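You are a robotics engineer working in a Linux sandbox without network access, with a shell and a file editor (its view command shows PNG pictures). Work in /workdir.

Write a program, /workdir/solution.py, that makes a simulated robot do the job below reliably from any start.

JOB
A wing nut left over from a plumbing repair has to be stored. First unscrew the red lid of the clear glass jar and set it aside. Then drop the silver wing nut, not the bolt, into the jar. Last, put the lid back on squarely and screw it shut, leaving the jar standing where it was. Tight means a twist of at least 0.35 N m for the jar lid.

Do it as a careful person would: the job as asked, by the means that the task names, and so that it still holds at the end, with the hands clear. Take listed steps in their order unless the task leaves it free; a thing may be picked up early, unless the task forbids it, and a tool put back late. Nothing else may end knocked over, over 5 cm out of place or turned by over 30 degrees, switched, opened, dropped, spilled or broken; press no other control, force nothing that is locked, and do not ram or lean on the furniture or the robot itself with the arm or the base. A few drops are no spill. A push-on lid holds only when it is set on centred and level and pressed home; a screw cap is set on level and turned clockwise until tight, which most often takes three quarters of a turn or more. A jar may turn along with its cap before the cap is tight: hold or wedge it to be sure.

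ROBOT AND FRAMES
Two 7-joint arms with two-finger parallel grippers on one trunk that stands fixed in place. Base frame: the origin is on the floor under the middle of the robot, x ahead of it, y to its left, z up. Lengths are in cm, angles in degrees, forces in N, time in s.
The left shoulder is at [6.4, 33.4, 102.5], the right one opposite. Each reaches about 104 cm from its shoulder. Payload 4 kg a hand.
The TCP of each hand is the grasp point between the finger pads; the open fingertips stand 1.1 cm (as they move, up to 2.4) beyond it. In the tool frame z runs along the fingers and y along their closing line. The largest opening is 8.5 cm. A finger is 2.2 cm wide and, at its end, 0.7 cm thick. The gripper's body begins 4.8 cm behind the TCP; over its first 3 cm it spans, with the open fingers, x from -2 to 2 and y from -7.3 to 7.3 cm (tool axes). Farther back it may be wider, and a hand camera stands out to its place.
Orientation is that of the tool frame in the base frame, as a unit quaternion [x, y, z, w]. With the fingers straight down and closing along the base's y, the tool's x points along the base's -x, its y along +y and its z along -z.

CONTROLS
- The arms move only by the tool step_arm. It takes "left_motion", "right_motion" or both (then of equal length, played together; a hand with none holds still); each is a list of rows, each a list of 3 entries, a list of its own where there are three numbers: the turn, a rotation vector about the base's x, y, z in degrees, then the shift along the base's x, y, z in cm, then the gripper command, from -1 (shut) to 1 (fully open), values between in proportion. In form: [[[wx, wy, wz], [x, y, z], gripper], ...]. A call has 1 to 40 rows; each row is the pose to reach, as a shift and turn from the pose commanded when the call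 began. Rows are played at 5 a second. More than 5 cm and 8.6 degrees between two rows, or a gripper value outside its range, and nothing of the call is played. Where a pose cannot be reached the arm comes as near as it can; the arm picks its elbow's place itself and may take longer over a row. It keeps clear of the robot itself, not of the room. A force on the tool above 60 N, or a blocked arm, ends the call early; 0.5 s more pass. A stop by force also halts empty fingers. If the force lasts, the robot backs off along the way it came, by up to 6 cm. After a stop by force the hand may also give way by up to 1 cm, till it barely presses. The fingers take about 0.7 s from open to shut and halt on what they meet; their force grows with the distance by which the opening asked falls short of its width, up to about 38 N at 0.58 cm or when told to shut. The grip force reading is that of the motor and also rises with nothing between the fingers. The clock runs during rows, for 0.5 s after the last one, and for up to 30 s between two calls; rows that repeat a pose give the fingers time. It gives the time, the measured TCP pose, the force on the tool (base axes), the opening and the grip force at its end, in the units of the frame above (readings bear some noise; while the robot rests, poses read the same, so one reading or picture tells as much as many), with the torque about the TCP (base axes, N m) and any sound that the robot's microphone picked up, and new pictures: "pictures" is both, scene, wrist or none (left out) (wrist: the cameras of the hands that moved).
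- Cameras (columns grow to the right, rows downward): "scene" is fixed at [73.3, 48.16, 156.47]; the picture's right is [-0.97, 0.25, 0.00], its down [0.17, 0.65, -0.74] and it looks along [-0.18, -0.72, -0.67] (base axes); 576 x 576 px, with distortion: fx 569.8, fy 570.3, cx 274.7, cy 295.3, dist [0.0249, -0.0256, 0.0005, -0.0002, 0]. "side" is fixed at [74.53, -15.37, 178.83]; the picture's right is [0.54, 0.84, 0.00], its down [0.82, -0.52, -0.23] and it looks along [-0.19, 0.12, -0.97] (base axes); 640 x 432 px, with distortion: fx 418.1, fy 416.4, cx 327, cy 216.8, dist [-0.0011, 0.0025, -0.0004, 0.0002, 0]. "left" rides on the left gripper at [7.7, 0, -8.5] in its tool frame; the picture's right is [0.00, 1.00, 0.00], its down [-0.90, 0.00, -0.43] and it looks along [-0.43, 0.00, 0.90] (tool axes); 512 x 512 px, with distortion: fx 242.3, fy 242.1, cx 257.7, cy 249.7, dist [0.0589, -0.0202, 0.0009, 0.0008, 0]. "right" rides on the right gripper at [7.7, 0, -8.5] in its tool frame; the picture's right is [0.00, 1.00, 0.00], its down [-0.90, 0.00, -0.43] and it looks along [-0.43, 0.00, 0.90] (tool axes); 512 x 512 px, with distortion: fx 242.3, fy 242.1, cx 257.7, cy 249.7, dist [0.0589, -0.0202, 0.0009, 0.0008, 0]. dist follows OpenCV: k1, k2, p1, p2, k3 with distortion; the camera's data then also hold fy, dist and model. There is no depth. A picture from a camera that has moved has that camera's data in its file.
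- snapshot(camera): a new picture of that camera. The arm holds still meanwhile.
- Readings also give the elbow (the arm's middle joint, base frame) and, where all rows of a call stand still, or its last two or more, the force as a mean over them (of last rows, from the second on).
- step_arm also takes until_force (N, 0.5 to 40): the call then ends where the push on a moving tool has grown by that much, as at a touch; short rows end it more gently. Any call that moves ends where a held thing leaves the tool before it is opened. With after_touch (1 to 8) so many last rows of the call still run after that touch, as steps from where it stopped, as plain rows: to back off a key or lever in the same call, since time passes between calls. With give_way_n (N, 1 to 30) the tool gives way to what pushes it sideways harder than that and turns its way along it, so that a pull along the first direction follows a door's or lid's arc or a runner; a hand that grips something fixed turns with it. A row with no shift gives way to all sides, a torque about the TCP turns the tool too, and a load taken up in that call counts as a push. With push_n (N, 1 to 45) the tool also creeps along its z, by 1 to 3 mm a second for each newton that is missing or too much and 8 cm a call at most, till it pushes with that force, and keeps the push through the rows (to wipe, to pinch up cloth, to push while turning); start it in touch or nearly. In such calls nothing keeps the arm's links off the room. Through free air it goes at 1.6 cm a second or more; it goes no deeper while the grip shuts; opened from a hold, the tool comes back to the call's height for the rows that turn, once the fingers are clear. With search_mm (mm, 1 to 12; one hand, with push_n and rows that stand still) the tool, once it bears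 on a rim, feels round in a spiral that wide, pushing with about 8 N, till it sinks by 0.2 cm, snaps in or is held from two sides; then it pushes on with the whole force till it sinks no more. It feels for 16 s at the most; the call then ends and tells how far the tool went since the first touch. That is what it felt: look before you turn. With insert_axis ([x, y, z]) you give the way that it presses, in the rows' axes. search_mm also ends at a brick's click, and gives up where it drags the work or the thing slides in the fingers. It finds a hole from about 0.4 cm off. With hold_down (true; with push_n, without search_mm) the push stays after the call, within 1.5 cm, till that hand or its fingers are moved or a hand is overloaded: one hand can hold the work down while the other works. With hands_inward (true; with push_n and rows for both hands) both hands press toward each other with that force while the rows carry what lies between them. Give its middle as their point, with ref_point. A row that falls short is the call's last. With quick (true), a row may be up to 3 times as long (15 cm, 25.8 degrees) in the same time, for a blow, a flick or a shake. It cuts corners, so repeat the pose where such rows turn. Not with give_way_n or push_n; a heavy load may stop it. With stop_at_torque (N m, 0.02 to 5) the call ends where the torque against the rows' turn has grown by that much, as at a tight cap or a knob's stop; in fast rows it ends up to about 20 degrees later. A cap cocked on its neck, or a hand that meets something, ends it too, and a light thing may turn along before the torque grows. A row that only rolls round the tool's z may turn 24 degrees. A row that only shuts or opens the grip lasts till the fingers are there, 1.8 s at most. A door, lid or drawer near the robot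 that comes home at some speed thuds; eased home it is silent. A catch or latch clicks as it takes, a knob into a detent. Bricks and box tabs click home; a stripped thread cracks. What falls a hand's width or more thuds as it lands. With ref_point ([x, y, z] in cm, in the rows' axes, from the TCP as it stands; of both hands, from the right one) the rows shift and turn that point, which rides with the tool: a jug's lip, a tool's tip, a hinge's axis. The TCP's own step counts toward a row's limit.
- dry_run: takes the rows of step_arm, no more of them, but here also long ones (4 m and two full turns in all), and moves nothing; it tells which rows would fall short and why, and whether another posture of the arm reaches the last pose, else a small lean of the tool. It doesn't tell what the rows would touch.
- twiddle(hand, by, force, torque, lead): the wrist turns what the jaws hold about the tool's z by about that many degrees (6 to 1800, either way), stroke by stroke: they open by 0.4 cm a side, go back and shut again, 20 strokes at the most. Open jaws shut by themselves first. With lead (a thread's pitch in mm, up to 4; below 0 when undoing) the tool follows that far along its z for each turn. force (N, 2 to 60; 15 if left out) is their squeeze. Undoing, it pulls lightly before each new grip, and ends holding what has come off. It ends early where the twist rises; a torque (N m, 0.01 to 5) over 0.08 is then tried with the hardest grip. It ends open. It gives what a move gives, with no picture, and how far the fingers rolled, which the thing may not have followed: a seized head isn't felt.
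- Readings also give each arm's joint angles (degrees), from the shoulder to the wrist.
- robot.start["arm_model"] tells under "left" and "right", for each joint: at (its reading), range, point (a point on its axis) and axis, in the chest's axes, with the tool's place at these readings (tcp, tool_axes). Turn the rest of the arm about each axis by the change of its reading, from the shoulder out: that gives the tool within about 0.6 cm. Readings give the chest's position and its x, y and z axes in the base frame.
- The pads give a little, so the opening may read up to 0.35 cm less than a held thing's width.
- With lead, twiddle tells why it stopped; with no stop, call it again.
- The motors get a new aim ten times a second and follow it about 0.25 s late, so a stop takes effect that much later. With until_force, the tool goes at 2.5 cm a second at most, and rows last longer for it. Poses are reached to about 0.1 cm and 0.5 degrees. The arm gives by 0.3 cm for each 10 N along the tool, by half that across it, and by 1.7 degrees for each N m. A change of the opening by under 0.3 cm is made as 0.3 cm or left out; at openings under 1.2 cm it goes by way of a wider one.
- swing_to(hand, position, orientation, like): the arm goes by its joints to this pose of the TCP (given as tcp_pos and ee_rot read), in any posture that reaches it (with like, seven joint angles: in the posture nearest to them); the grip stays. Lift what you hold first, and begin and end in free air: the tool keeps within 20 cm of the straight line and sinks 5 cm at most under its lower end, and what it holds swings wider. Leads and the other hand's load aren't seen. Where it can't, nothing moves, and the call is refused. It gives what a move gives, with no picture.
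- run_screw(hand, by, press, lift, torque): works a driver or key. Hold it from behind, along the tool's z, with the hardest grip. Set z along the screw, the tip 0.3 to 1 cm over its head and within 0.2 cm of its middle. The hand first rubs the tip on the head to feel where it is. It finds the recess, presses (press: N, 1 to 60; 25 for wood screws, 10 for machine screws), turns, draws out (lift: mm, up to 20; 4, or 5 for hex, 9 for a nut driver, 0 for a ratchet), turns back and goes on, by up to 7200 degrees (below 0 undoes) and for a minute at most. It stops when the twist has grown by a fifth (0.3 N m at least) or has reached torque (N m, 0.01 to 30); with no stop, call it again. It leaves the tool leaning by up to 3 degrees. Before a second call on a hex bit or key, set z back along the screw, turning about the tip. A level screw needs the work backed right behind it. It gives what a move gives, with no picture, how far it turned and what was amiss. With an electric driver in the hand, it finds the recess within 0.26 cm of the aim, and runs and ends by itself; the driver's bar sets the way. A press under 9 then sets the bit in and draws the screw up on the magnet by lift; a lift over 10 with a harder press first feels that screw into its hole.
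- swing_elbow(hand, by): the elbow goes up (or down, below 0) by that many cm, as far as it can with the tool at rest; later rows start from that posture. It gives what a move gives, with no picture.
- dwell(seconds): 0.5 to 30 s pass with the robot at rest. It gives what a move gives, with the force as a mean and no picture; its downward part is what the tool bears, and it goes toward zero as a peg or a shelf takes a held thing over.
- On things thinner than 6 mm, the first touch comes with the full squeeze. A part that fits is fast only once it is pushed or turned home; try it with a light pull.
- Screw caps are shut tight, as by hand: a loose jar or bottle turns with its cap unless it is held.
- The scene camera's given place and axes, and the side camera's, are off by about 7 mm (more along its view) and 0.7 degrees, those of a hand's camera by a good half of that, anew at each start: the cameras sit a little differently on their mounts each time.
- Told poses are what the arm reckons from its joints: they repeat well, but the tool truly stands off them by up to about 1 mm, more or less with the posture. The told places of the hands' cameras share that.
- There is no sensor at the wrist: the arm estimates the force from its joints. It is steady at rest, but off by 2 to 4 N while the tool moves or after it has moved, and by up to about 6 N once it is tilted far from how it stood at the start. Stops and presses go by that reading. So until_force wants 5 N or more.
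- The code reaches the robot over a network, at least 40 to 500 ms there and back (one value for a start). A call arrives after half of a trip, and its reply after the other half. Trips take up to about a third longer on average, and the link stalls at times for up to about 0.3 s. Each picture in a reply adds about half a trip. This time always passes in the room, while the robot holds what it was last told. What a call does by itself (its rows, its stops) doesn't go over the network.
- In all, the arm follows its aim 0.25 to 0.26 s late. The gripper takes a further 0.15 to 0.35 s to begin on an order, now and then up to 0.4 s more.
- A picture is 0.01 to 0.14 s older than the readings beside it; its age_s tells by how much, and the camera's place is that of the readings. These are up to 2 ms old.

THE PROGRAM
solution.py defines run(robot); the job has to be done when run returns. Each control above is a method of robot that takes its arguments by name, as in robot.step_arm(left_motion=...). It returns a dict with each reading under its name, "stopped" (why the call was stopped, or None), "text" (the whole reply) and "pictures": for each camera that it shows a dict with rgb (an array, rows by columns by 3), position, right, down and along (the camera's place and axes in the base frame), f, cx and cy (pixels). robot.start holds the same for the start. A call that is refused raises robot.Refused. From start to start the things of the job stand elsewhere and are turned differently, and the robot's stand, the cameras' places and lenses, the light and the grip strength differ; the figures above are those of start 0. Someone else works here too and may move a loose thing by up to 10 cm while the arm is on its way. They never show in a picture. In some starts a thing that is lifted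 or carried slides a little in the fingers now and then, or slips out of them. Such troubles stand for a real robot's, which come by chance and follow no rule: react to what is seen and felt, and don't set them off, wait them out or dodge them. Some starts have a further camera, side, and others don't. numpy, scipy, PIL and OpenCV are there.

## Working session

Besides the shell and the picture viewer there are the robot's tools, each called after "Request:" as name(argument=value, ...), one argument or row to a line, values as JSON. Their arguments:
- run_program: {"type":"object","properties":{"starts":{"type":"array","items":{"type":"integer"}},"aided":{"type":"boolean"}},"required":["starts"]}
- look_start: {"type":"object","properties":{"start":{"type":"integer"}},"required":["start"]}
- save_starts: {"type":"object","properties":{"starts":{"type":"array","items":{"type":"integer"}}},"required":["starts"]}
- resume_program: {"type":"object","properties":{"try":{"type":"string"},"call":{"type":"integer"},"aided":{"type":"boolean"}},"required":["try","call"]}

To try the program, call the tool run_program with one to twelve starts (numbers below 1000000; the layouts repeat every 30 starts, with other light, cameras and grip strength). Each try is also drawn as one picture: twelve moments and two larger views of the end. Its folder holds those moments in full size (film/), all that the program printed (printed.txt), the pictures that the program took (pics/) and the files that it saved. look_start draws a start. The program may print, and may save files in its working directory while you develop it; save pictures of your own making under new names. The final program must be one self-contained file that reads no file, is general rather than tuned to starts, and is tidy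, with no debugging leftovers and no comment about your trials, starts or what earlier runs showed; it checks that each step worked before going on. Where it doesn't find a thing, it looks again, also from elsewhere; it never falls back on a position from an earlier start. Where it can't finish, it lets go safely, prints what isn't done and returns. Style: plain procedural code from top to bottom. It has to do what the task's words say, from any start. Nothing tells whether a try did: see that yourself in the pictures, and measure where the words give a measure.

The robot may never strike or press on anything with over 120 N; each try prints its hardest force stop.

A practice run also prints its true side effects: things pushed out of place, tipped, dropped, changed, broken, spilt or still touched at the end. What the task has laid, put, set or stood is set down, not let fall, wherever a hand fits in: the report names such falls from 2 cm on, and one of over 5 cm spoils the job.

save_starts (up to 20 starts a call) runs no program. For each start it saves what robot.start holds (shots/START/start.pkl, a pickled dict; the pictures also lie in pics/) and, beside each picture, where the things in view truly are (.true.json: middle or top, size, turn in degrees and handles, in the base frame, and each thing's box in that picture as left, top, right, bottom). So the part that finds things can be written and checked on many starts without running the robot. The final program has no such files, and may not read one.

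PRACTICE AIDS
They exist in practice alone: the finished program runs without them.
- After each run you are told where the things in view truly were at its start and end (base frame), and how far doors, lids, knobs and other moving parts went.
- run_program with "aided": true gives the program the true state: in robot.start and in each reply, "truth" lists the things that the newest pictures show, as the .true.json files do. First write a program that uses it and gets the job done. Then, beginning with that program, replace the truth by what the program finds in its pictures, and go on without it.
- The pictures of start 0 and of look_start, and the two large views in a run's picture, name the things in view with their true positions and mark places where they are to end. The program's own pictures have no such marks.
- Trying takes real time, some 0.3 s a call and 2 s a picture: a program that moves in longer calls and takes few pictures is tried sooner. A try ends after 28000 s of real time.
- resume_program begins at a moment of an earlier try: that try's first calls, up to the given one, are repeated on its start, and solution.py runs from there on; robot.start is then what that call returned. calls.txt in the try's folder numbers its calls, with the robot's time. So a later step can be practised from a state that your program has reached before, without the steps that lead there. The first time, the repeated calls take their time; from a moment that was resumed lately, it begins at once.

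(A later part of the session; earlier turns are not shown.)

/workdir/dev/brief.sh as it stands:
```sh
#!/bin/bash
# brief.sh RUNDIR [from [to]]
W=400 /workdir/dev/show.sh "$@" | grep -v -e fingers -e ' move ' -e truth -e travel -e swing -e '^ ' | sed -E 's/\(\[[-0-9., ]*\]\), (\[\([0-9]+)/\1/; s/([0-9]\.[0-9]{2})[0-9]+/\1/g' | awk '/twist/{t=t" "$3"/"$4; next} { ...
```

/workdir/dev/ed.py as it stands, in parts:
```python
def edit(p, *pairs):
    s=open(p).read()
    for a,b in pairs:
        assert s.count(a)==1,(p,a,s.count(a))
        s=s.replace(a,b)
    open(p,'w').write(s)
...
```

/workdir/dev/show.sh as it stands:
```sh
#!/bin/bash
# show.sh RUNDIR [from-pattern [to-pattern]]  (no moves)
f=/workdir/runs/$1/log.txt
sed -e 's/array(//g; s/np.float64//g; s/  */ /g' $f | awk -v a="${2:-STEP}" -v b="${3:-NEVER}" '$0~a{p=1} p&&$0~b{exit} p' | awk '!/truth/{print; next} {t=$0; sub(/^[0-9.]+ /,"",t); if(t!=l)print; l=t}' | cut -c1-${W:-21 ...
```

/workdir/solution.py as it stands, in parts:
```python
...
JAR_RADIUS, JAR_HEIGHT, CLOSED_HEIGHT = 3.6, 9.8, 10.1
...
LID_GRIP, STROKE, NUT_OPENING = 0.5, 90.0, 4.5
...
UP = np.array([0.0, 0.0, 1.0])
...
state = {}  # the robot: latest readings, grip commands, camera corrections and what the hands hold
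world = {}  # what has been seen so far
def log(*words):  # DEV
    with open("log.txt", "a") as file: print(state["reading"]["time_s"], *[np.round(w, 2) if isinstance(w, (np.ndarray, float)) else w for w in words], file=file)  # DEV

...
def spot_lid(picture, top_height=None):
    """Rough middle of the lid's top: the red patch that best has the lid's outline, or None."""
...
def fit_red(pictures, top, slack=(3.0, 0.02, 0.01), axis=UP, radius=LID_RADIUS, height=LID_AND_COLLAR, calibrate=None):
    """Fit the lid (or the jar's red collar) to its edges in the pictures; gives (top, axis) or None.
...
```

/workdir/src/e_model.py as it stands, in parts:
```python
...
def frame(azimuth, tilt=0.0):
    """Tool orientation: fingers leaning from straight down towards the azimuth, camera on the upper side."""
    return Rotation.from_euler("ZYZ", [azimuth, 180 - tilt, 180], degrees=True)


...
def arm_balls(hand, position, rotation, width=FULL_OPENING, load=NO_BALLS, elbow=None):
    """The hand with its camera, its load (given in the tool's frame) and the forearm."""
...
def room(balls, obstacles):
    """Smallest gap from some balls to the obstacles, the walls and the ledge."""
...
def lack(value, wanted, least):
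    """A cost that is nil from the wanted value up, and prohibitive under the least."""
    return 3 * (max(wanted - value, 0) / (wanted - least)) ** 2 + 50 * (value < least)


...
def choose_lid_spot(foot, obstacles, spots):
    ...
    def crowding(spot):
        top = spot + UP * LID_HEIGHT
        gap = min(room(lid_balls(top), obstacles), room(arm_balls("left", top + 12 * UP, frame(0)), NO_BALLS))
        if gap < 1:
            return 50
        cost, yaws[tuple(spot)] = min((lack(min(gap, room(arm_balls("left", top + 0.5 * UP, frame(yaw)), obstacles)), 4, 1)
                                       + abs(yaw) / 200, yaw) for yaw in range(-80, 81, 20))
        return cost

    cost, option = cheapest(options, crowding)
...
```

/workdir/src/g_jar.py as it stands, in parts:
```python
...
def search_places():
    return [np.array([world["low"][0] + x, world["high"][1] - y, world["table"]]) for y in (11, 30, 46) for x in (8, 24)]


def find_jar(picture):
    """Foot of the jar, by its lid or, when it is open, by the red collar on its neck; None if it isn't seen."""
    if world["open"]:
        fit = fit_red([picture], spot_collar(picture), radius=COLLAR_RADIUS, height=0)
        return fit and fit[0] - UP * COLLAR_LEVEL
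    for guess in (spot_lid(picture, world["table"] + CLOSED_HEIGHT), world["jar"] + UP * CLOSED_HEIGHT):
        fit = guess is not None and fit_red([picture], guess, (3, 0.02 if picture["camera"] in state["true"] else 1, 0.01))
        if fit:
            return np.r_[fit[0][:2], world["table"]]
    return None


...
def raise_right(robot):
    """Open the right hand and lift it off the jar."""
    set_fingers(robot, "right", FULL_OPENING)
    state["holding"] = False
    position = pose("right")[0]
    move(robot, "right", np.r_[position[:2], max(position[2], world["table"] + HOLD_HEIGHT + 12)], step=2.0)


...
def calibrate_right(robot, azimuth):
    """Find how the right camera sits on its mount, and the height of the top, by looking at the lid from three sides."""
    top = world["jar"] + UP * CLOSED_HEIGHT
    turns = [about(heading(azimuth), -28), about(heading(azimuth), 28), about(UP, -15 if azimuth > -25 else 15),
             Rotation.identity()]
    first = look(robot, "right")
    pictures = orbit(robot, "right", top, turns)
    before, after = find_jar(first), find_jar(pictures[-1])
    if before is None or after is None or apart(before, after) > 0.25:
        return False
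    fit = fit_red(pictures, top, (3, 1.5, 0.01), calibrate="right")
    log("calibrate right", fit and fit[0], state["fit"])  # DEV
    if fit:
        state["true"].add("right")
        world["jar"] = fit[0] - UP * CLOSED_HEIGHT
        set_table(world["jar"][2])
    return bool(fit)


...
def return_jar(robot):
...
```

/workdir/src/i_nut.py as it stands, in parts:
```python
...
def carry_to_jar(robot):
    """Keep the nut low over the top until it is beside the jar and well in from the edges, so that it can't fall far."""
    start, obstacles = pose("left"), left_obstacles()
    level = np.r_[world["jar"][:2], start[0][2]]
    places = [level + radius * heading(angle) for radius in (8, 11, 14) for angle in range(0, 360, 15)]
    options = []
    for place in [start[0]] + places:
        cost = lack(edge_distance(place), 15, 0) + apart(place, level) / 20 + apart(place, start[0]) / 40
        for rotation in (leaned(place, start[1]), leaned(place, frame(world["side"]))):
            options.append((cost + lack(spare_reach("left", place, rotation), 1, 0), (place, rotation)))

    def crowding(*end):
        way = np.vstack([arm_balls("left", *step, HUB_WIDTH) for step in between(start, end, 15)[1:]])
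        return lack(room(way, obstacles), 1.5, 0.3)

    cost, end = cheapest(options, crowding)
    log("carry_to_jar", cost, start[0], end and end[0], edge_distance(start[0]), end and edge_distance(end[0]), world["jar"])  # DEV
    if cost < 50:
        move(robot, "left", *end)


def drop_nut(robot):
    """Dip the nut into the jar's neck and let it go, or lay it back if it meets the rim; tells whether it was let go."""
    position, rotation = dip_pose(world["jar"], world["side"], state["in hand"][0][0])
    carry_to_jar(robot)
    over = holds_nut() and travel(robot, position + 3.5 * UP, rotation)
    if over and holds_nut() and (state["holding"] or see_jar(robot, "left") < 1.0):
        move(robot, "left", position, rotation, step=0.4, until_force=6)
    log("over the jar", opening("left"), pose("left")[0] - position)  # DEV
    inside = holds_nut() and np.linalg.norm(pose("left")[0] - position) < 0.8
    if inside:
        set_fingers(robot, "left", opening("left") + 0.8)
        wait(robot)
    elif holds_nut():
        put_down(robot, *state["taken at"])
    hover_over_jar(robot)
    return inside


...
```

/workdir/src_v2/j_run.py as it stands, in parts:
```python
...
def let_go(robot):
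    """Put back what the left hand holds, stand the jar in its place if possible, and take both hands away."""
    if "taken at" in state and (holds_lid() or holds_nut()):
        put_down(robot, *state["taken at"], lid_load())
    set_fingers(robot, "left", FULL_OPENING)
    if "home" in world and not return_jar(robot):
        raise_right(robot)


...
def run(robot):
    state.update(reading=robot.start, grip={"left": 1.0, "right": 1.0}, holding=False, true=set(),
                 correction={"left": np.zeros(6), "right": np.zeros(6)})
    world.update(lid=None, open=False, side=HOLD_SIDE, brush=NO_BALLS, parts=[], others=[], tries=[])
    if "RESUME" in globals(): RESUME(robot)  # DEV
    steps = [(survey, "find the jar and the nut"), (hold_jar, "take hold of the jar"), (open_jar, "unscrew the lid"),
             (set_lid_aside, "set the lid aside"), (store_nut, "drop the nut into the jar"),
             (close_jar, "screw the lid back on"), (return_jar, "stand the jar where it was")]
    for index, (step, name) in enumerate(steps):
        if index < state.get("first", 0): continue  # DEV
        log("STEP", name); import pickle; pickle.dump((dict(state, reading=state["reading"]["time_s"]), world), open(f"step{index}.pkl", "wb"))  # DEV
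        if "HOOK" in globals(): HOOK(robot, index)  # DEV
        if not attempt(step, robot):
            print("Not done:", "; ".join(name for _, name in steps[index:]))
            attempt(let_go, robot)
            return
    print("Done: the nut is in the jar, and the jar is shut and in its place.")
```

Request:
run_program(
  starts=[120],
)

```text
start 120: the program ran to its end; ended at 420 s after 330 calls; force stops 0; side effects: none; picture: runs/032_start120/film.png
truly, at the start (base frame, cm): glass jar middle [85.2, -13.6, 84.9], turned 162.0 degrees; wing nut middle [69.1, -12.9, 81.0], turned 167.0 degrees; parts jar top [85.2, -13.6, 80.4], turned 162.0 degrees
truly, at the end (base frame, cm): glass jar middle [85.5, -13.4, 84.9], turned 165.0 degrees; wing nut middle [85.3, -13.7, 81.4], turned -159.0 degrees; parts jar top [85.5, -13.4, 80.4], turned 165.0 degrees; jar lid middle [85.5, -13.4, 89.4], turned -98.0 degrees; hand brush middle [78.7, -35.0, 83.9], turned -5.0 degrees; bolt middle [71.8, 9.0, 80.9], turned -90.0 degrees
truly, parts that move: left low cupboard door turns from 0 (shut) to 108 (open) degrees: 0 at the start, 0 to 0 on the way, 0 at the end; right low cupboard door turns from 0 (shut) to 108 (open) degrees: 0 at the start, 0 to 0 on the way, 0 at the end
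Done: the nut is in the jar, and the jar is shut and in its place.
```

```bash
cd /workdir && W=170 dev/brief.sh 032_start120 | awk '/jar_clearance/{c=c" "$3; next} {if(c){print "  clear"c; c=""} print}' | cut -c1-170
```

```text
0.0 STEP find the jar and the nut
11.9 survey jar [ 84.93 -13.67 80.33] top [ 58.43 -48.17] [100.43 17.83] parts [([ 68.9, -12.8]), 0.81), ([ 60.2, -14.3]), 0.25), ([71.9, 5.8]), 0.05)]
11.9 STEP take hold of the jar
26.3 take_jar side 15 0.0
29.8 see_jar right [ 85.83 -13.46 80.33] [(72, 72)])
36.8 calibrate right [ 85.45 -13.67 90.04] ([-0.38, -0.21, -0.39, -0. , -0. , -0.04, 0.16, 0.4 , -0.16,
39.3 see_jar right [ 85.37 -13.66 79.94] [(50, 50)])
43.5 close_on_jar [ 85.31 -13.66 79.94] [ 85.39 -13.73 85.16] [(46, 46)])
46.4 work spot ([64.82, -1.36, 79.94]), 15) 6.37
46.4 bring_jar [64.83 -1.37 79.94] 15 0.23 ([83.27, -5.44, 79.94]), 15.0, 2.8)
  clear 2.67 2.65 2.68 2.7 2.7 2.67 2.78 2.67 2.71 2.66 2.68
69.8 close_on_jar [64.99 -1.29 79.94] [64.92 -1.36 85.17] [(46, 46)])
72.7 STEP unscrew the lid
78.2 see_jar left [64.79 -1.27 79.94] [(72, 72)])
89.6 feel_lid False 90.17
95.1 calibrate left [64.88 -1.34 90.17] ([ 0.09, -0.07, 0. , -0. , 0. , 0.02, 0.1 , -0.14, 0.19,
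138.2 STEP set the lid aside
138.2 lid spot 2.36 ([64.22, 12.03, 80.07]), -40)
150.4 see_lid [64.02 12.25 81.56] [(64, 72)])
150.4 STEP drop the nut into the jar
158.8 find_nut [ 68.93 -12.82 81.23] ([ 69.22, -13.01, 80.97]), (168.0)) (1.33, 0.37) () [([ 69., -13.]), 1.13), ([ 60., -15.]), 0.25), ([72., 9.]), 0.05)]
158.8 reach_for [ 69.23 -13.02 80.97] 168.0 1.1 ((-26.45), 20) []
176.0 see_jar left [64.98 -1.34 80.07] [(72, 72)])
182.4 find_nut [ 69.23 -13.02 80.97] ([ 69.22, -13.01, 80.97]), (168.0)) (1.27, 0.37) () [([ 70., -14.]), 1.14), ([ 60., -15.]), 0.25), ([72., 9.]), 0.05)]
182.4 reach_for [ 69.23 -13.02 80.97] 168.0 0.87 ((-26.45), 20) []
189.6 take_jar side 15 0.0
194.0 see_jar right [64.93 -1.28 80.07] [(72, 72)])
197.0 see_jar right [64.97 -1.28 80.06] [(53, 54)])
201.6 close_on_jar [64.76 -1.33 80.04] [65.01 -1.3 85.2 ] [(72, 72)])
204.4 work spot ([76.02, 0.23, 80.07]), -30) 8.15
204.4 bring_jar [76.03 0.23 80.07] -30 0.1 ([70.80, -3.51, 80.07]), -7.5, 2.8)
  clear 2.34 2.41 2.43 2.44 2.37 2.54 2.41
219.0 close_on_jar [76.04 0.33 80.04] [76.06 0.18 85.35] [(71, 71)])
227.9 see_jar left [76.46 0.21 80.07] [(72, 72)])
233.8 find_nut [ 69.23 -13.02 80.97] ([ 69.17, -13.01, 80.97]), (168.0)) (1.19, 0.35) () [([ 69., -14.]), 1.02), ([ 60., -15.]), 0.25), ([72., 9.]), 0.05)]
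233.8 reach_for [ 69.18 -13.02 80.97] 168.0 1.16 ((-36.47), 25) []
237.8 hover True
243.7 pinched 1.28
243.7 carry_to_jar 0.68 [ 68.97 -12.89 85.83] [ 73.62 -10.41 85.83] 10.54 15.19 [76.46 0.21 80.07]
252.4 over the jar 1.28 [-0.11 -0.05 -0.24]
260.0 nut_in_jar 0.34 0.12
260.0 STEP screw the lid back on
264.1 bring_jar [64.99 -1.29 79.94] 15.12 0.1 ([71.11, -3.51, 80.07]), -7.47, 2.8)
  clear 2.36 2.35 2.3 2.47 2.38 2.48 2.37
277.8 close_on_jar [65.15 -1.21 80.04] [64.99 -1.33 85.3 ] [(72, 72)])
285.9 see_jar left [65.42 -1.13 80.07] [(72, 72)])
290.0 locate_lid [64.02 12.25 81.56] [64.22 12.09 81.57] [(72, 72)])
290.0 reach_for [64.22 12.09 81.57] None 0.14 ((-40.23), 0) []
295.6 see_lid [64.07 12.22 81.56] [(49, 72)])
307.5 held_lid ([65.51, -1.13, 93.20]), [-0.04, 0.04, 0.99])) [(38, 38)])
311.9 lid contact 60 [ 0. -0.07 0.02]
325.3 feel_lid False 90.5
335.9 stroke 0 left over 0.26 -0.17 [-0.27, -0.17]
348.4 stroke 1 left over 0.24 -0.18 [-0.27, -0.17, -0.18]
357.7 stroke 2 left over 67.2 -0.13 [-0.27, -0.17, -0.18]
   twist 0.21/0.05 0.08/0.06 0.04/0.05 0.07/0.06 0.2/0.07 0.06/0.06 0.06/0.05 0.13/0.04 0.02/0.05 0.16/0.05 0.11/0.06 0.06/0.05 0.25/0.05 0.29/0.01 0.26/-0.05 0.47/-0.15 
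387.8 feel_lid False 90.21
387.8 STEP stand the jar where it was
392.4 bring_jar [ 85.31 -13.66 79.94] 15 0.0 ([75.36, -7.39, 80.07]), 14.89, 2.8)
  clear 2.56 2.61 2.57 2.56 2.56 2.74 2.51 2.55 2.67
410.8 close_on_jar [ 85.49 -13.49 80.07] [ 85.33 -13.61 85.2 ] [(46, 46)])
419.7 see_jar right [ 85.72 -13.46 80.07] [(71, 72)])
```

```bash
cd /workdir && for f in runs/*/log.txt; do grep -B1 " held_lid (" $f | grep -q truth && { echo $f; grep -B2 " held_lid (" $f | grep -v " move " | sed -E 's/.*\(.lid., (\[[^]]*\]), ([^,]*), ([^)]*)\).*/   truth \1 tilt \3/; s/array//g; s/([0-9]\.[0-9]{3})[0-9]+/\1/g' | cut -c1-200; }; done 2>/dev/null | tail -75
```

```text
runs/015_start7/log.txt
   truth [64.8, 11.6, 92.4] tilt 0
247.3 held_lid (([64.666, 11.540, 93.088]), ([-0.004,  0.001,  0.999])) (([-0.11,  0.14, -0.16,  0.09, -0.16,  0.  ]), [(61, 67)])
runs/015_start8/log.txt
   truth [68.0, 12.9, 92.3] tilt 0
215.7 held_lid (([67.850, 12.712, 92.940]), ([-0.001,  0.013,  0.999])) (([-0.2 , -0.29, -0.17, -0.68, -0.26, -0.02]), [(63, 66)])
runs/016_start12/log.txt
   truth [57.5, -5.0, 92.3] tilt 0
193.3 held_lid (([57.461, -5.037 , 92.876]), ([0.004, 0.028 , 0.999])) (([ 0.01, -0.01, -0.25, -1.56,  0.16, -0.02]), [(38, 38)])
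runs/016_start13/log.txt
   truth [63.4, -4.4, 92.4] tilt 3
226.5 held_lid (([63.237, -4.458, 93.073]), ([-0.037 ,  0.059,  0.997])) (([-0.02,  0.05, -0.06, -1.64,  0.49, -0.  ]), [(38, 38)])
runs/016_start14/log.txt
   truth [65.3, 0.8, 92.5] tilt 0
219.5 held_lid (([65.285,  0.595, 93.139]), ([ 0.012, -0.005,  0.999])) (([-0.  , -0.18, -0.08,  0.73,  0.7 , -0.01]), [(61, 65)])
runs/016_start16/log.txt
   truth [62.2, 6.1, 92.4] tilt 1
274.8 held_lid (([62.177,  6.063 , 93.044]), ([-0.004,  0.017,  0.999 ])) (([ 0.02, -0.06, -0.17, -0.91, -0.22, -0.02]), [(39, 39)])
runs/016_start17/log.txt
   truth [64.8, 3.6, 92.3] tilt 0
266.9 held_lid (([64.818 ,  3.485, 92.904]), ([ 0.010, -0.004,  0.999])) (([ 0.02, -0.04, -0.13,  0.34,  0.64,  0.  ]), [(61, 65)])
runs/016_start18/log.txt
   truth [66.7, 5.5, 92.3] tilt 0
282.7 held_lid (([66.640,  5.252, 93.050]), ([0.003, 0.022, 0.999])) (([ 0.02, -0.12, -0.07, -1.14,  0.42, -0.01]), [(40, 40)])
runs/016_start19/log.txt
   truth [65.1, 1.4, 92.4] tilt 0
271.1 held_lid (([64.903 ,  1.437, 92.991]), ([-0.012,  0.012,  0.999])) (([-0.12,  0.2 , -0.23, -0.62, -0.64, -0.02]), [(57, 66)])
runs/020_start33/log.txt
   truth [57.1, 12.7, 92.9] tilt 0
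356.7 held_lid (([57.159, 12.572, 93.521]), ([0.012, 0.022, 0.999])) (([ 0.08,  0.  ,  0.34, -1.24,  0.61,  0.03]), [(39, 39)])
runs/020_start36/log.txt
   truth [68.6, 7.7, 92.3] tilt 1
329.3 held_lid (([68.609,  7.825, 93.155]), ([0.019, 0.011 , 0.999])) (([ 0.03,  0.38, -0.06, -0.63,  0.88,  0.02]), [(40, 40)])
runs/020_start40/log.txt
   truth [65.3, 11.9, 92.4] tilt 1
371.2 held_lid (([65.297, 11.916, 93.134]), ([0.004, 0.006, 0.999])) (([-0.04,  0.09, -0.08, -0.65,  0.  , -0.01]), [(61, 66)])
runs/020_start42/log.txt
   truth [60.7, -6.6, 92.3] tilt 0
334.1 held_lid (([60.640, -6.440, 93.048]), ([0.026, 0.016, 0.999])) (([ 0.12,  0.31,  0.01, -1.  ,  1.37,  0.02]), [(35, 35)])
runs/020_start46/log.txt
   truth [62.0, -2.0, 92.4] tilt 0
363.9 held_lid (([61.962, -1.979, 93.131]), ([0.009, 0.020, 0.999])) (([ 0.03,  0.2 , -0.08, -1.19,  0.53,  0.01]), [(40, 40)])
runs/021_start31/log.txt
   truth [63.7, 7.1, 92.4] tilt 0
394.3 held_lid (([63.655,  7.118 , 93.044]), ([0.017 , 0.021, 0.999])) (([-0.07,  0.01, -0.03, -1.47,  1.15, -0.  ]), [(40, 40)])
runs/021_start43/log.txt
   truth [67.8, 7.5, 92.3] tilt 0
421.8 held_lid (([67.846,  7.372, 93.095 ]), ([0.010, 0.001, 0.999])) (([-0.04,  0.02, -0.37,  0.41,  0.91, -0.04]), [(60, 67)])
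runs/021_start47/log.txt
   truth [65.1, 0.3, 92.3] tilt 0
361.4 held_lid (([65.057,  0.463, 93.043]), ([0.013, 0.006, 0.999])) (([-0.01,  0.12, -0.12, -0.09,  0.51, -0.  ]), [(39, 39)])
runs/023_start41/log.txt
   truth [65.7, 16.8, 92.4] tilt 0
315.0 held_lid (([65.787 , 16.830, 93.105]), ([ 7.882e-04, -4.347e-03,  9.999e-01])) (([ 0.03, -0.04, -0.06, -0.03,  0.05,  0.  ]), [(60, 65)])
runs/024_start37/log.txt
   truth [65.7, 12.2, 92.4] tilt 0
281.3 held_lid (([65.764, 12.295, 93.059]), ([-0.005,  0.008,  0.999])) (([ 0.06,  0.11, -0.  , -0.61, -0.37,  0.02]), [(59, 66)])
runs/024_start38/log.txt
   truth [69.3, 12.6, 92.4] tilt 1
385.8 held_lid (([69.420, 12.527, 93.058]), ([-0.013 , -0.004,  0.999])) (([-0.06, -0.41, -0.22,  0.6 , -0.25, -0.03]), [(64, 66)])
runs/024_start42/log.txt
   truth [57.8, -5.0, 92.3] tilt 0
277.0 held_lid (([57.750, -4.923, 93.066]), ([0.023, 0.020, 0.999])) (([ 0.13,  0.3 , -0.07, -1.14,  1.26,  0.01]), [(37, 37)])
runs/024_start47/log.txt
   truth [65.4, 3.6, 92.4] tilt 0
595.1 held_lid (([65.433,  3.744, 93.145]), ([0.013, 0.012, 0.999])) (([ 0.04,  0.17, -0.05, -0.6 ,  0.82,  0.01]), [(38, 38)])
runs/025_start41/log.txt
   truth [65.9, 17.1, 92.3] tilt 0
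316.8 held_lid (([65.961, 17.125, 93.015]), ([-0.002, -0.001,  0.999])) (([ 0.04,  0.05, -0.02,  0.18, -0.1 ,  0.01]), [(60, 65)])
runs/025_start47/log.txt
   truth [65.4, 3.7, 92.2] tilt 0
301.2 held_lid (([65.386,  3.825, 92.898]), ([0.014, 0.006, 0.999])) (([ 0.05,  0.18, -0.17, -0.28,  0.88, -0.  ]), [(38, 38)])
runs/029_start48/log.txt
   truth [65.0, 0.3, 92.4] tilt 0
379.6 held_lid (([65.099,  0.341, 93.060]), ([3.168e-04, 2.082e-02, 9.997e-01])) (([-0.03, -0.12,  0.  , -0.95,  0.29, -0.01]), [(39, 39)])
```

```bash
cd /workdir && grep held_lid runs/032_start120/log.txt | cut -c1-250
```

```text
307.5 held_lid (array([65.51642833, -1.13923765, 93.20443902]), array([-0.04795419,  0.04979202,  0.99760771])) (array([ 0.09, -0.05, -0.01, -1.36, -0.3 ,  0.  ]), [(38, 38)])
```

Request:
run_program(
  starts=[121,123,124,126,128,131,132,133,136,137,138,139],
)

```text
start 121: the program ran to its end; ended at 384 s after 291 calls; force stops 0; side effects: none; picture: runs/033_start121/film.png
truly, at the start (base frame, cm): glass jar middle [86.1, -18.0, 84.9], turned 78.0 degrees; wing nut middle [78.4, 5.5, 81.0], turned -133.0 degrees; parts jar top [86.1, -18.0, 80.4], turned 78.0 degrees; bolt middle [72.4, 9.0, 80.9], turned -90.0 degrees
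truly, at the end (base frame, cm): glass jar middle [86.4, -18.0, 84.9], turned 78.0 degrees; wing nut middle [85.1, -17.9, 81.4], turned -180.0 degrees; parts jar top [86.4, -18.0, 80.4], turned 78.0 degrees; jar lid middle [86.4, -18.0, 89.4], turned 116.0 degrees; hand brush middle [78.7, -35.0, 83.9], turned -5.0 degrees; bolt middle [72.4, 9.0, 80.9], turned -90.0 degrees
truly, parts that move: left low cupboard door turns from 0 (shut) to 108 (open) degrees: 0 at the start, 0 to 0 on the way, 0 at the end
Done: the nut is in the jar, and the jar is shut and in its place.

start 123: the program ran to its end; ended at 600 s after 376 calls; force stops 0; side effects: none; picture: runs/033_start123/film.png
truly, at the start (base frame, cm): glass jar middle [79.0, -3.9, 84.9], turned -143.0 degrees; wing nut middle [56.1, 6.0, 81.0], turned 41.0 degrees; parts jar top [79.0, -3.9, 80.4], turned -143.0 degrees; hand brush middle [68.7, -20.0, 83.9], turned -5.0 degrees
truly, at the end (base frame, cm): glass jar middle [79.3, -3.7, 84.9], turned -144.0 degrees; wing nut middle [79.6, -3.8, 81.4], turned -5.0 degrees; parts jar top [79.3, -3.7, 80.4], turned -144.0 degrees; jar lid middle [79.3, -3.7, 89.4], turned -30.0 degrees; hand brush middle [68.7, -20.0, 83.9], turned -5.0 degrees; bolt middle [59.7, 24.0, 80.9], turned -90.0 degrees
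truly, parts that move: right low cupboard door turns from 0 (shut) to 108 (open) degrees: 0 at the start, 0 to 0 on the way, 0 at the end; left low cupboard door turns from 0 (shut) to 108 (open) degrees: 0 at the start, 0 to 0 on the way, 0 at the end
Done: the nut is in the jar, and the jar is shut and in its place.

start 124: the program ran to its end; ended at 393 s after 274 calls; force stops 0; side effects: none; picture: runs/033_start124/film.png
truly, at the start (base frame, cm): glass jar middle [61.2, -17.4, 84.9], turned 57.0 degrees; wing nut middle [63.0, -9.7, 81.0], turned -157.0 degrees; parts jar top [61.2, -17.4, 80.4], turned 57.0 degrees; jar lid middle [61.2, -17.4, 89.4], turned 57.0 degrees
truly, at the end (base frame, cm): glass jar middle [61.4, -17.3, 84.9], turned 60.0 degrees; wing nut middle [60.0, -18.2, 81.0], turned 127.0 degrees; parts jar top [61.4, -17.3, 80.4], turned 60.0 degrees; jar lid middle [61.4, -17.3, 89.4], turned -92.0 degrees; hand brush middle [73.7, -30.0, 83.9], turned -5.0 degrees; bolt middle [75.0, 17.4, 80.9], turned -90.0 degrees
truly, parts that move: right low cupboard door turns from 0 (shut) to 108 (open) degrees: 0 at the start, 0 to 0 on the way, 0 at the end; left low cupboard door turns from 0 (shut) to 108 (open) degrees: 0 at the start, 0 to 0 on the way, 0 at the end
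Done: the nut is in the jar, and the jar is shut and in its place.

start 126: the program ran to its end; ended at 448 s after 278 calls; force stops 0; side effects: none; picture: runs/033_start126/film.png
truly, at the start (base frame, cm): glass jar middle [68.7, 6.1, 84.9], turned 170.0 degrees; wing nut middle [83.0, 20.9, 81.0], turned -116.0 degrees; parts jar top [68.7, 6.1, 80.4], turned 170.0 degrees; jar lid middle [68.7, 6.1, 89.4], turned 170.0 degrees
truly, at the end (base frame, cm): glass jar middle [69.0, 6.3, 84.9], turned 179.0 degrees; wing nut middle [67.7, 4.7, 81.5], turned 108.0 degrees; parts jar top [69.0, 6.3, 80.4], turned 179.0 degrees; jar lid middle [69.0, 6.3, 89.4], turned -11.0 degrees; bolt middle [87.9, 19.0, 80.9], turned -90.0 degrees; hand brush middle [73.7, -25.0, 83.9], turned -5.0 degrees
truly, parts that move: left low cupboard door turns from 0 (shut) to 108 (open) degrees: 0 at the start, 0 to 0 on the way, 0 at the end
Done: the nut is in the jar, and the jar is shut and in its place.

start 128: the program ran to its end; ended at 421 s after 320 calls; force stops 0; side effects: none; picture: runs/033_start128/film.png
truly, at the start (base frame, cm): glass jar middle [71.9, -15.7, 84.9], turned -130.0 degrees; wing nut middle [74.6, -6.0, 81.0], turned 49.0 degrees; parts jar top [71.9, -15.7, 80.4], turned -130.0 degrees; jar lid middle [71.9, -15.7, 89.4], turned -130.0 degrees
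truly, at the end (base frame, cm): glass jar middle [72.1, -15.7, 84.9], turned -131.0 degrees; wing nut middle [71.2, -16.2, 81.4], turned 15.0 degrees; parts jar top [72.1, -15.7, 80.4], turned -131.0 degrees; jar lid middle [72.1, -15.7, 89.4], turned 7.0 degrees; hand brush middle [83.7, -35.0, 83.9], turned -5.0 degrees; bolt middle [80.1, 9.0, 80.9], turned -90.0 degrees
truly, parts that move: right low cupboard door turns from 0 (shut) to 108 (open) degrees: 0 at the start, 0 to 0 on the way, 0 at the end; left low cupboard door turns from 0 (shut) to 108 (open) degrees: 0 at the start, 0 to 0 on the way, 0 at the end
Done: the nut is in the jar, and the jar is shut and in its place.

start 131: the program ran to its end; ended at 460 s after 301 calls; force stops 0; side effects: none; picture: runs/033_start131/film.png
truly, at the start (base frame, cm): glass jar middle [92.2, -20.1, 84.9], turned -97.0 degrees; wing nut middle [72.6, 5.2, 81.0], turned 38.0 degrees; parts jar top [92.2, -20.1, 80.4], turned -97.0 degrees
truly, at the end (base frame, cm): glass jar middle [92.4, -20.1, 84.9], turned -100.0 degrees; wing nut middle [92.1, -20.2, 81.4], turned -46.0 degrees; parts jar top [92.4, -20.1, 80.4], turned -100.0 degrees; jar lid middle [92.4, -20.1, 89.4], turned 9.0 degrees; hand brush middle [78.7, -30.0, 83.9], turned -5.0 degrees; bolt middle [80.0, 1.8, 80.9], turned -90.0 degrees
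truly, parts that move: left low cupboard door turns from 0 (shut) to 108 (open) degrees: 0 at the start, 0 to 0 on the way, 0 at the end; right low cupboard door turns from 0 (shut) to 108 (open) degrees: 0 at the start, 0 to 0 on the way, 0 at the end
Done: the nut is in the jar, and the jar is shut and in its place.

start 132: the program ran to its end; ended at 331 s after 220 calls; force stops 0; side effects: none; picture: runs/033_start132/film.png
truly, at the start (base frame, cm): glass jar middle [57.3, -5.2, 84.9], turned 85.0 degrees; wing nut middle [70.7, 10.1, 81.0], turned -75.0 degrees; parts jar top [57.3, -5.2, 80.4], turned 85.0 degrees; jar lid middle [57.3, -5.2, 89.4], turned 85.0 degrees; hand brush middle [58.7, -20.0, 83.9], turned -5.0 degrees
truly, at the end (base frame, cm): glass jar middle [57.3, -5.5, 84.9], turned 80.0 degrees; wing nut middle [56.6, -5.6, 81.4], turned -1.0 degrees; parts jar top [57.3, -5.5, 80.4], turned 80.0 degrees; jar lid middle [57.3, -5.5, 89.4], turned -177.0 degrees; hand brush middle [58.7, -20.0, 83.9], turned -5.0 degrees
truly, parts that move: left low cupboard door turns from 0 (shut) to 108 (open) degrees: 0 at the start, 0 to 0 on the way, 0 at the end
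Done: the nut is in the jar, and the jar is shut and in its place.

start 133: the program ran to its end; ended at 507 s after 282 calls; force stops 0; side effects: none; picture: runs/033_start133/film.png
truly, at the start (base frame, cm): glass jar middle [96.2, -13.3, 84.9], turned -47.0 degrees; wing nut middle [67.8, 13.9, 81.0], turned -124.0 degrees; parts jar top [96.2, -13.3, 80.4], turned -47.0 degrees
truly, at the end (base frame, cm): glass jar middle [96.3, -13.0, 84.9], turned -35.0 degrees; wing nut middle [96.5, -13.1, 81.4], turned -157.0 degrees; parts jar top [96.3, -13.0, 80.4], turned -35.0 degrees; jar lid middle [96.3, -13.0, 89.4], turned 133.0 degrees; hand brush middle [78.7, -30.0, 83.9], turned -5.0 degrees; bolt middle [80.0, 0.9, 80.9], turned -90.0 degrees
truly, parts that move: left low cupboard door turns from 0 (shut) to 108 (open) degrees: 0 at the start, 0 to 0 on the way, 0 at the end
Done: the nut is in the jar, and the jar is shut and in its place.

start 136: the program ran to its end; ended at 421 s after 315 calls; force stops 0; side effects: none; picture: runs/033_start136/film.png
truly, at the start (base frame, cm): glass jar middle [84.2, -5.9, 84.9], turned 50.0 degrees; wing nut middle [74.9, 6.5, 81.0], turned -49.0 degrees; parts jar top [84.2, -5.9, 80.4], turned 50.0 degrees
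truly, at the end (base frame, cm): glass jar middle [84.4, -5.6, 84.9], turned 58.0 degrees; wing nut middle [85.3, -7.2, 81.4], turned 52.0 degrees; parts jar top [84.4, -5.6, 80.4], turned 58.0 degrees; jar lid middle [84.4, -5.6, 89.4], turned 161.0 degrees; hand brush middle [73.7, -30.0, 83.9], turned -5.0 degrees; bolt middle [92.5, 14.0, 80.9], turned -90.0 degrees
truly, parts that move: left low cupboard door turns from 0 (shut) to 108 (open) degrees: 0 at the start, 0 to 0 on the way, 0 at the end
Done: the nut is in the jar, and the jar is shut and in its place.

start 137: the program ran to its end; ended at 466 s after 350 calls; force stops 0; side effects: none; picture: runs/033_start137/film.png
truly, at the start (base frame, cm): glass jar middle [63.9, -24.4, 84.9], turned -84.0 degrees; wing nut middle [71.3, -5.4, 81.0], turned 48.0 degrees; parts jar top [63.9, -24.4, 80.4], turned -84.0 degrees; jar lid middle [63.9, -24.4, 89.4], turned -84.0 degrees
truly, at the end (base frame, cm): glass jar middle [64.2, -24.7, 84.9], turned -95.0 degrees; wing nut middle [65.4, -23.7, 80.9], turned -57.0 degrees; parts jar top [64.2, -24.7, 80.4], turned -95.0 degrees; jar lid middle [64.2, -24.7, 89.4], turned -16.0 degrees; hand brush middle [78.7, -35.0, 83.9], turned -5.0 degrees; bolt middle [80.0, 5.1, 80.9], turned -90.0 degrees
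truly, parts that move: right low cupboard door turns from 0 (shut) to 108 (open) degrees: 0 at the start, 0 to 0 on the way, 0 at the end; left low cupboard door turns from 0 (shut) to 108 (open) degrees: 0 at the start, 0 to 0 on the way, 0 at the end
Done: the nut is in the jar, and the jar is shut and in its place.

start 138: the program ran to its end; ended at 395 s after 275 calls; force stops 0; side effects: none; picture: runs/033_start138/film.png
truly, at the start (base frame, cm): glass jar middle [81.0, -16.4, 84.9], turned -111.0 degrees; wing nut middle [89.2, 12.0, 81.0], turned -70.0 degrees; parts jar top [81.0, -16.4, 80.4], turned -111.0 degrees
truly, at the end (base frame, cm): glass jar middle [81.4, -16.7, 84.9], turned -115.0 degrees; wing nut middle [82.2, -17.7, 80.9], turned 66.0 degrees; parts jar top [81.4, -16.7, 80.4], turned -115.0 degrees; jar lid middle [81.4, -16.7, 89.4], turned -11.0 degrees; hand brush middle [78.7, -30.0, 83.9], turned -5.0 degrees; bolt middle [93.8, 14.0, 80.9], turned -90.0 degrees
truly, parts that move: left low cupboard door turns from 0 (shut) to 108 (open) degrees: 0 at the start, 0 to 0 on the way, 0 at the end
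Done: the nut is in the jar, and the jar is shut and in its place.

start 139: the program ran to its end; ended at 391 s after 284 calls; force stops 0; side effects: none; picture: runs/033_start139/film.png
truly, at the start (base frame, cm): glass jar middle [91.2, -3.2, 84.9], turned 140.0 degrees; wing nut middle [66.9, 12.8, 81.0], turned -53.0 degrees; parts jar top [91.2, -3.2, 80.4], turned 140.0 degrees
truly, at the end (base frame, cm): glass jar middle [91.6, -3.1, 84.9], turned 130.0 degrees; wing nut middle [91.7, -2.8, 81.4], turned 14.0 degrees; parts jar top [91.6, -3.1, 80.4], turned 130.0 degrees; jar lid middle [91.6, -3.1, 89.4], turned -122.0 degrees; bolt middle [80.0, -0.1, 80.9], turned -90.0 degrees; hand brush middle [78.7, -30.0, 83.9], turned -5.0 degrees; tube light switch rocker middle [91.8, 28.0, 134.3], turned to 7.0 degrees (shut -7.0, open 7.0)
truly, parts that move: tube light switch rocker turns from -7 (shut) to 7 (open) degrees: 7 at the start, 7 to 7 on the way, 7 at the end; left low cupboard door turns from 0 (shut) to 108 (open) degrees: 0 at the start, 0 to 0 on the way, 0 at the end
Done: the nut is in the jar, and the jar is shut and in its place.
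```

```bash
cd /workdir && sed -i 's|/STEP/\|\|/carry_to_jar 0/|/jar_clearance/{if($3=="None"\|\|$3<2.1)o=o" CL"$3; next}\n/STEP/\|\|/carry_to_jar 0/|' dev/sum.sh && dev/sum.sh 033 | cut -c1-420
```

```text
== 033_start121 Done: the nut is in the jar, and the jar
 W4.92 feel90.13 f+ R f+ R p1.4 in0.46 R C 60 [-0.04 0.04 -0.08] feel90.44 s2:12 tw0.62/-0.46 s3:87 tw1.1/-0.92 feel90.14
== 033_start123 Done: the nut is in the jar, and the jar
 W2.41 feel90.15 f+ R f+ R W5.32 f+ R p0.0 f+ f+ R p1.37 in0.37 R C 45 [-0.03 0.02 0.07] feel90.44 s2:14 tw0.52/-0.55 s3:88 tw1.14/-1.21 feel90.14
== 033_start124 Done: the nut is in the jar, and the jar
 W6.59 feel90.15 f+ R f+ R p1.25 in0.32 R C 75 [-0.01 -0.03 -0. ] feel90.43 s2:19 tw0.6/-0.86 s3:88 tw0.9/-1.3 feel90.17
== 033_start126 Done: the nut is in the jar, and the jar
 W0.79 feel90.19 f+ R f+ R W1.57 CL-0.19 f+ R p1.28 in0.23 R C 60 [-0.06 0.01 -0.05] feel90.48 s2:14 tw0.65/-0.2 s3:88 tw0.82/-0.58 feel90.18
== 033_start128 Done: the nut is in the jar, and the jar
 W13.74 feel90.15 f+ R f+ R W6.53 f+ R p1.25 in0.43 R C 30 [-0.06 0.02 -0.09] feel90.41 s2:17 tw0.58/-0.46 s3:88 tw0.61/-0.49 feel90.15
== 033_start131 Done: the nut is in the jar, and the jar
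 W4.12 feel90.17 f+ R f+ R p1.25 in0.3 R C 60 [-0.08 0.03 -0.07] feel90.49 s3:86 tw1.42/-1.47 feel90.17
== 033_start132 Done: the nut is in the jar, and the jar
 W0.71 feel90.12 f+ R f+ R p1.28 in0.38 R C 45 [-0.04 0.02 -0.33] feel90.43 s2:17 tw0.57/-0.51 s3:88 tw0.62/-0.59 feel90.12
== 033_start133 Done: the nut is in the jar, and the jar
 W7.65 feel90.12 f+ R f+ R p1.28 in0.46 R C 60 [-0.02 -0.12 -0.12] feel90.45 s2:12 tw0.65/-0.69 s3:88 tw0.66/-0.59 feel90.13
== 033_start136 Done: the nut is in the jar, and the jar
 W1.91 feel90.11 f+ R f+ R W1.75 f+ R p1.29 in0.25 R C 60 [-0.02 0.02 0. ] feel90.41 s2:15 tw0.54/0.19 s3:88 tw1.07/-0.54 feel90.1
== 033_start137 Done: the nut is in the jar, and the jar
 W6.72 feel90.18 f+ R f+ R W4.67 f+ R p1.23 in0.34 R C 60 [ 0. 0. -0.13] feel90.48 s2:14 tw0.51/-0.38 s3:87 tw1.23/-0.84 feel90.18
== 033_start138 Done: the nut is in the jar, and the jar
 W2.15 feel90.14 f+ R f+ R p1.4 in0.15 R C 60 [-0.07 -0.01 0.06] feel90.48 s2:20 tw0.56/-0.25 s3:88 tw0.99/-0.8 feel90.16
== 033_start139 Done: the nut is in the jar, and the jar
 W6.39 feel90.23 f+ R f+ R p1.43 in0.35 R C 60 [-0.03 -0.01 -0.09] feel90.48 s2:16 tw0.6/-0.53 s3:88 tw1.2/-0.97 feel90.21
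parts at the end [8, 4, 3, 2, 8, 2, 2, 4, 3, 3, 4, 1]
```

```bash
cd /workdir && python3 - <<'E'
exec(open('dev/ed.py').read())
edit('src/j_run.py',
('''    if "home" in world and not return_jar(robot):
        raise_right(robot)
''','''    if "jar" in world and not ("home" in world and return_jar(robot)):
        raise_right(robot)
'''))
edit('src/e_model.py',
('''        cost, yaws[tuple(spot)] = min((lack(min(gap, room(arm_balls("left", top + 0.5 * UP, frame(yaw)), obstacles)), 4, 1)
                                       + abs(yaw) / 200, yaw) for yaw in range(-80, 81, 20))
        return cost
''','''        gaps = {yaw: room(arm_balls("left", top + LID_GRIP * UP, frame(yaw)), obstacles) for yaw in range(-80, 81, 20)}
        cost, yaws[tuple(spot)] = min((lack(min(gap, gaps[yaw]), 4, 1) + abs(yaw) / 200, yaw) for yaw in gaps)
        return cost
'''))
edit('src/g_jar.py',
('''    return [np.array([world["low"][0] + x, world["high"][1] - y, world["table"]]) for y in (11, 30, 46) for x in (8, 24)]
''','''    """Places spread over the top, nearest to the left arm first."""
    corner = np.array([world["low"][0], world["high"][1], world["table"]])
    return [corner + [x, -y, 0] for y in (11, 30, 46) for x in (8, 24)]
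'''),
('''    for guess in (spot_lid(picture, world["table"] + CLOSED_HEIGHT), world["jar"] + UP * CLOSED_HEIGHT):
        fit = guess is not None and fit_red([picture], guess, (3, 0.02 if picture["camera"] in state["true"] else 1, 0.01))
''','''    slack = (3, 0.02 if picture["camera"] in state["calibrated"] else 1, 0.01)
    for guess in (spot_lid(picture, world["table"] + CLOSED_HEIGHT), world["jar"] + UP * CLOSED_HEIGHT):
        fit = guess is not None and fit_red([picture], guess, slack)
'''),
('''"""Find how the right camera sits on its mount, and the height of the top, by looking at the lid from three sides."""''',
 '''"""Find how the right camera sits on its mount, and how high the top is, from views of the lid from three sides."""'''))
edit('src/i_nut.py',
('''"""Keep the nut low over the top until it is beside the jar and well in from the edges, so that it can't fall far."""''',
 '''"""Keep the nut low over the top, where it can't fall far, until it is beside the jar and well in from the edges."""'''),
('''"""Dip the nut into the jar's neck and let it go, or lay it back if it meets the rim; tells whether it was let go."""''',
 '''"""Dip the nut into the jar's neck and let it go, or lay it back if it meets the rim; tells whether it went in."""'''))
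E
sed -i 's/state\["true"\]/state["calibrated"]/g; s/ true=set()/ calibrated=set()/' src/*.py
dev/build.sh final; awk 'length>120{print FNR": "length}' solution.py; python3 -m pyflakes solution.py 2>&1 | head; python3 - <<'E'
import ast,re,collections
src=open('/workdir/solution.py').read(); t=ast.parse(src)
names=[n.name for n in t.body if isinstance(n,ast.FunctionDef)]+[x.id for n in t.body if isinstance(n,ast.Assign) for tg in n.targets for x in ast.walk(tg) if isinstance(x,ast.Name)]
uses=collections.Counter(n.id for n in ast.walk(t) if isinstance(n,ast.Name) and isinstance(n.ctx,ast.Load))
print('unused',[n for n in names if not uses[n]])
for f in ast.walk(t):
    if isinstance(f,ast.FunctionDef):
        st={n.id for n in ast.walk(f) if isinstance(n,ast.Name) and isinstance(n.ctx,ast.Store)}|{a.arg for a in f.args.args}
        ld={n.id for n in ast.walk(f) if isinstance(n,ast.Name) and isinstance(n.ctx,ast.Load)}
        if st-ld-{'_'}: print(f.name,'unused locals',st-ld-{'_'})
print('no docstring',[n.name for n in t.body if isinstance(n,ast.FunctionDef) and not ast.get_docstring(n) and n.end_lineno-n.lineno>5])
for d in ('state','world'): print(d,collections.Counter(re.findall(d+r'\["([a-z ]+)"\]',src)))
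print([i for i,l in enumerate(src.split('\n')) if re.search(r'log\(|DEV|pickle|truth|open\(',l) and 'np.log(' not in l])
E
sed -n 1,45p solution.py
```

```text
1531 solution.py
python3.13: No module named pyflakes
unused ['run']
travel unused locals {'gap'}
bring_jar unused locals {'cost'}
set_lid_aside unused locals {'cost'}
no docstring ['project', 'wrist_and_elbow', 'hold_jar', 'return_jar', 'close_jar', 'run']
state Counter({'holding': 12, 'reading': 8, 'correction': 6, 'in hand': 6, 'grip': 5, 'calibrated': 4, 'taken at': 4})
world Counter({'jar': 44, 'table': 25, 'lid': 17, 'side': 17, 'parts': 14, 'nut': 11, 'low': 10, 'high': 10, 'open': 5, 'brush': 4, 'home': 3, 'work': 3, 'tries': 3, 'others': 2})
[]
"""Store a wing nut in a screw-top glass jar.

The right hand holds the jar from the side, and brings it within reach of the left hand if need be.
The left hand unscrews the lid, sets it aside, fetches the nut and screws the lid back on.
Lengths are in cm, angles in degrees, forces in N and twists in N m, all in the base frame.
"""
import cv2
import numpy as np
from scipy.optimize import least_squares
from scipy.spatial.distance import cdist
from scipy.spatial.transform import Rotation

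# Sizes of the things. A red collar stays on the jar's neck; with the lid on, the two look like one taller lid.
JAR_RADIUS, JAR_HEIGHT, CLOSED_HEIGHT = 3.6, 9.8, 10.1
LID_RADIUS, LID_HEIGHT, THREAD_PITCH = 3.0, 1.5, 0.3
COLLAR_RADIUS, COLLAR_LEVEL, LID_AND_COLLAR = 3.02, 8.45, 2.0
HUB_WIDTH, HUB_HEIGHT, HUB_RING = 1.2, 0.9, 0.47
BRUSH_HEIGHT = 7.8
# The cabinet's top, its distance from the walls behind it and to its right, and the ledge that overhangs it.
TOP_SIZE = np.array([42.0, 66.0])
BACK_GAP, SIDE_GAP, LEDGE_DEPTH, LEDGE_HEIGHT = 1.5, 15.0, 8.5, 38.0
# The robot.
SHOULDER = {"left": np.array([6.4, 33.4, 102.5]), "right": np.array([6.4, -33.4, 102.5])}
UPPER_ARM, FOREARM, WRIST_LENGTH, LONGEST_SPAN = 42.1, 31.4, 30.9, 72.3
FULL_OPENING, CAMERA_PLACE = 8.5, [7.7, 0.0, -8.5]
# How the right hand holds the jar, and how high it carries it: just off the top, or clear of the small parts.
HOLD_HEIGHT, HOLD_TILT, HOLD_SIDE, LOW_LIFT, HIGH_LIFT = 5.2, 78.0, 15.0, 0.8, 2.8
# How the left hand works: its TCP over the lid, the angle of one stroke, its opening round the nut.
LID_GRIP, STROKE, NUT_OPENING = 0.5, 90.0, 4.5
TIGHT = 0.35

UP = np.array([0.0, 0.0, 1.0])
NO_BALLS = np.zeros((0, 4))

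state = {}  # the robot: latest readings, grip commands, camera corrections and what the hands hold
world = {}  # what has been seen so far


def unit(vector):
    return np.asarray(vector, float) / np.linalg.norm(vector)


def heading(angle):
    return np.array([np.cos(np.radians(angle)), np.sin(np.radians(angle)), 0.0])
```

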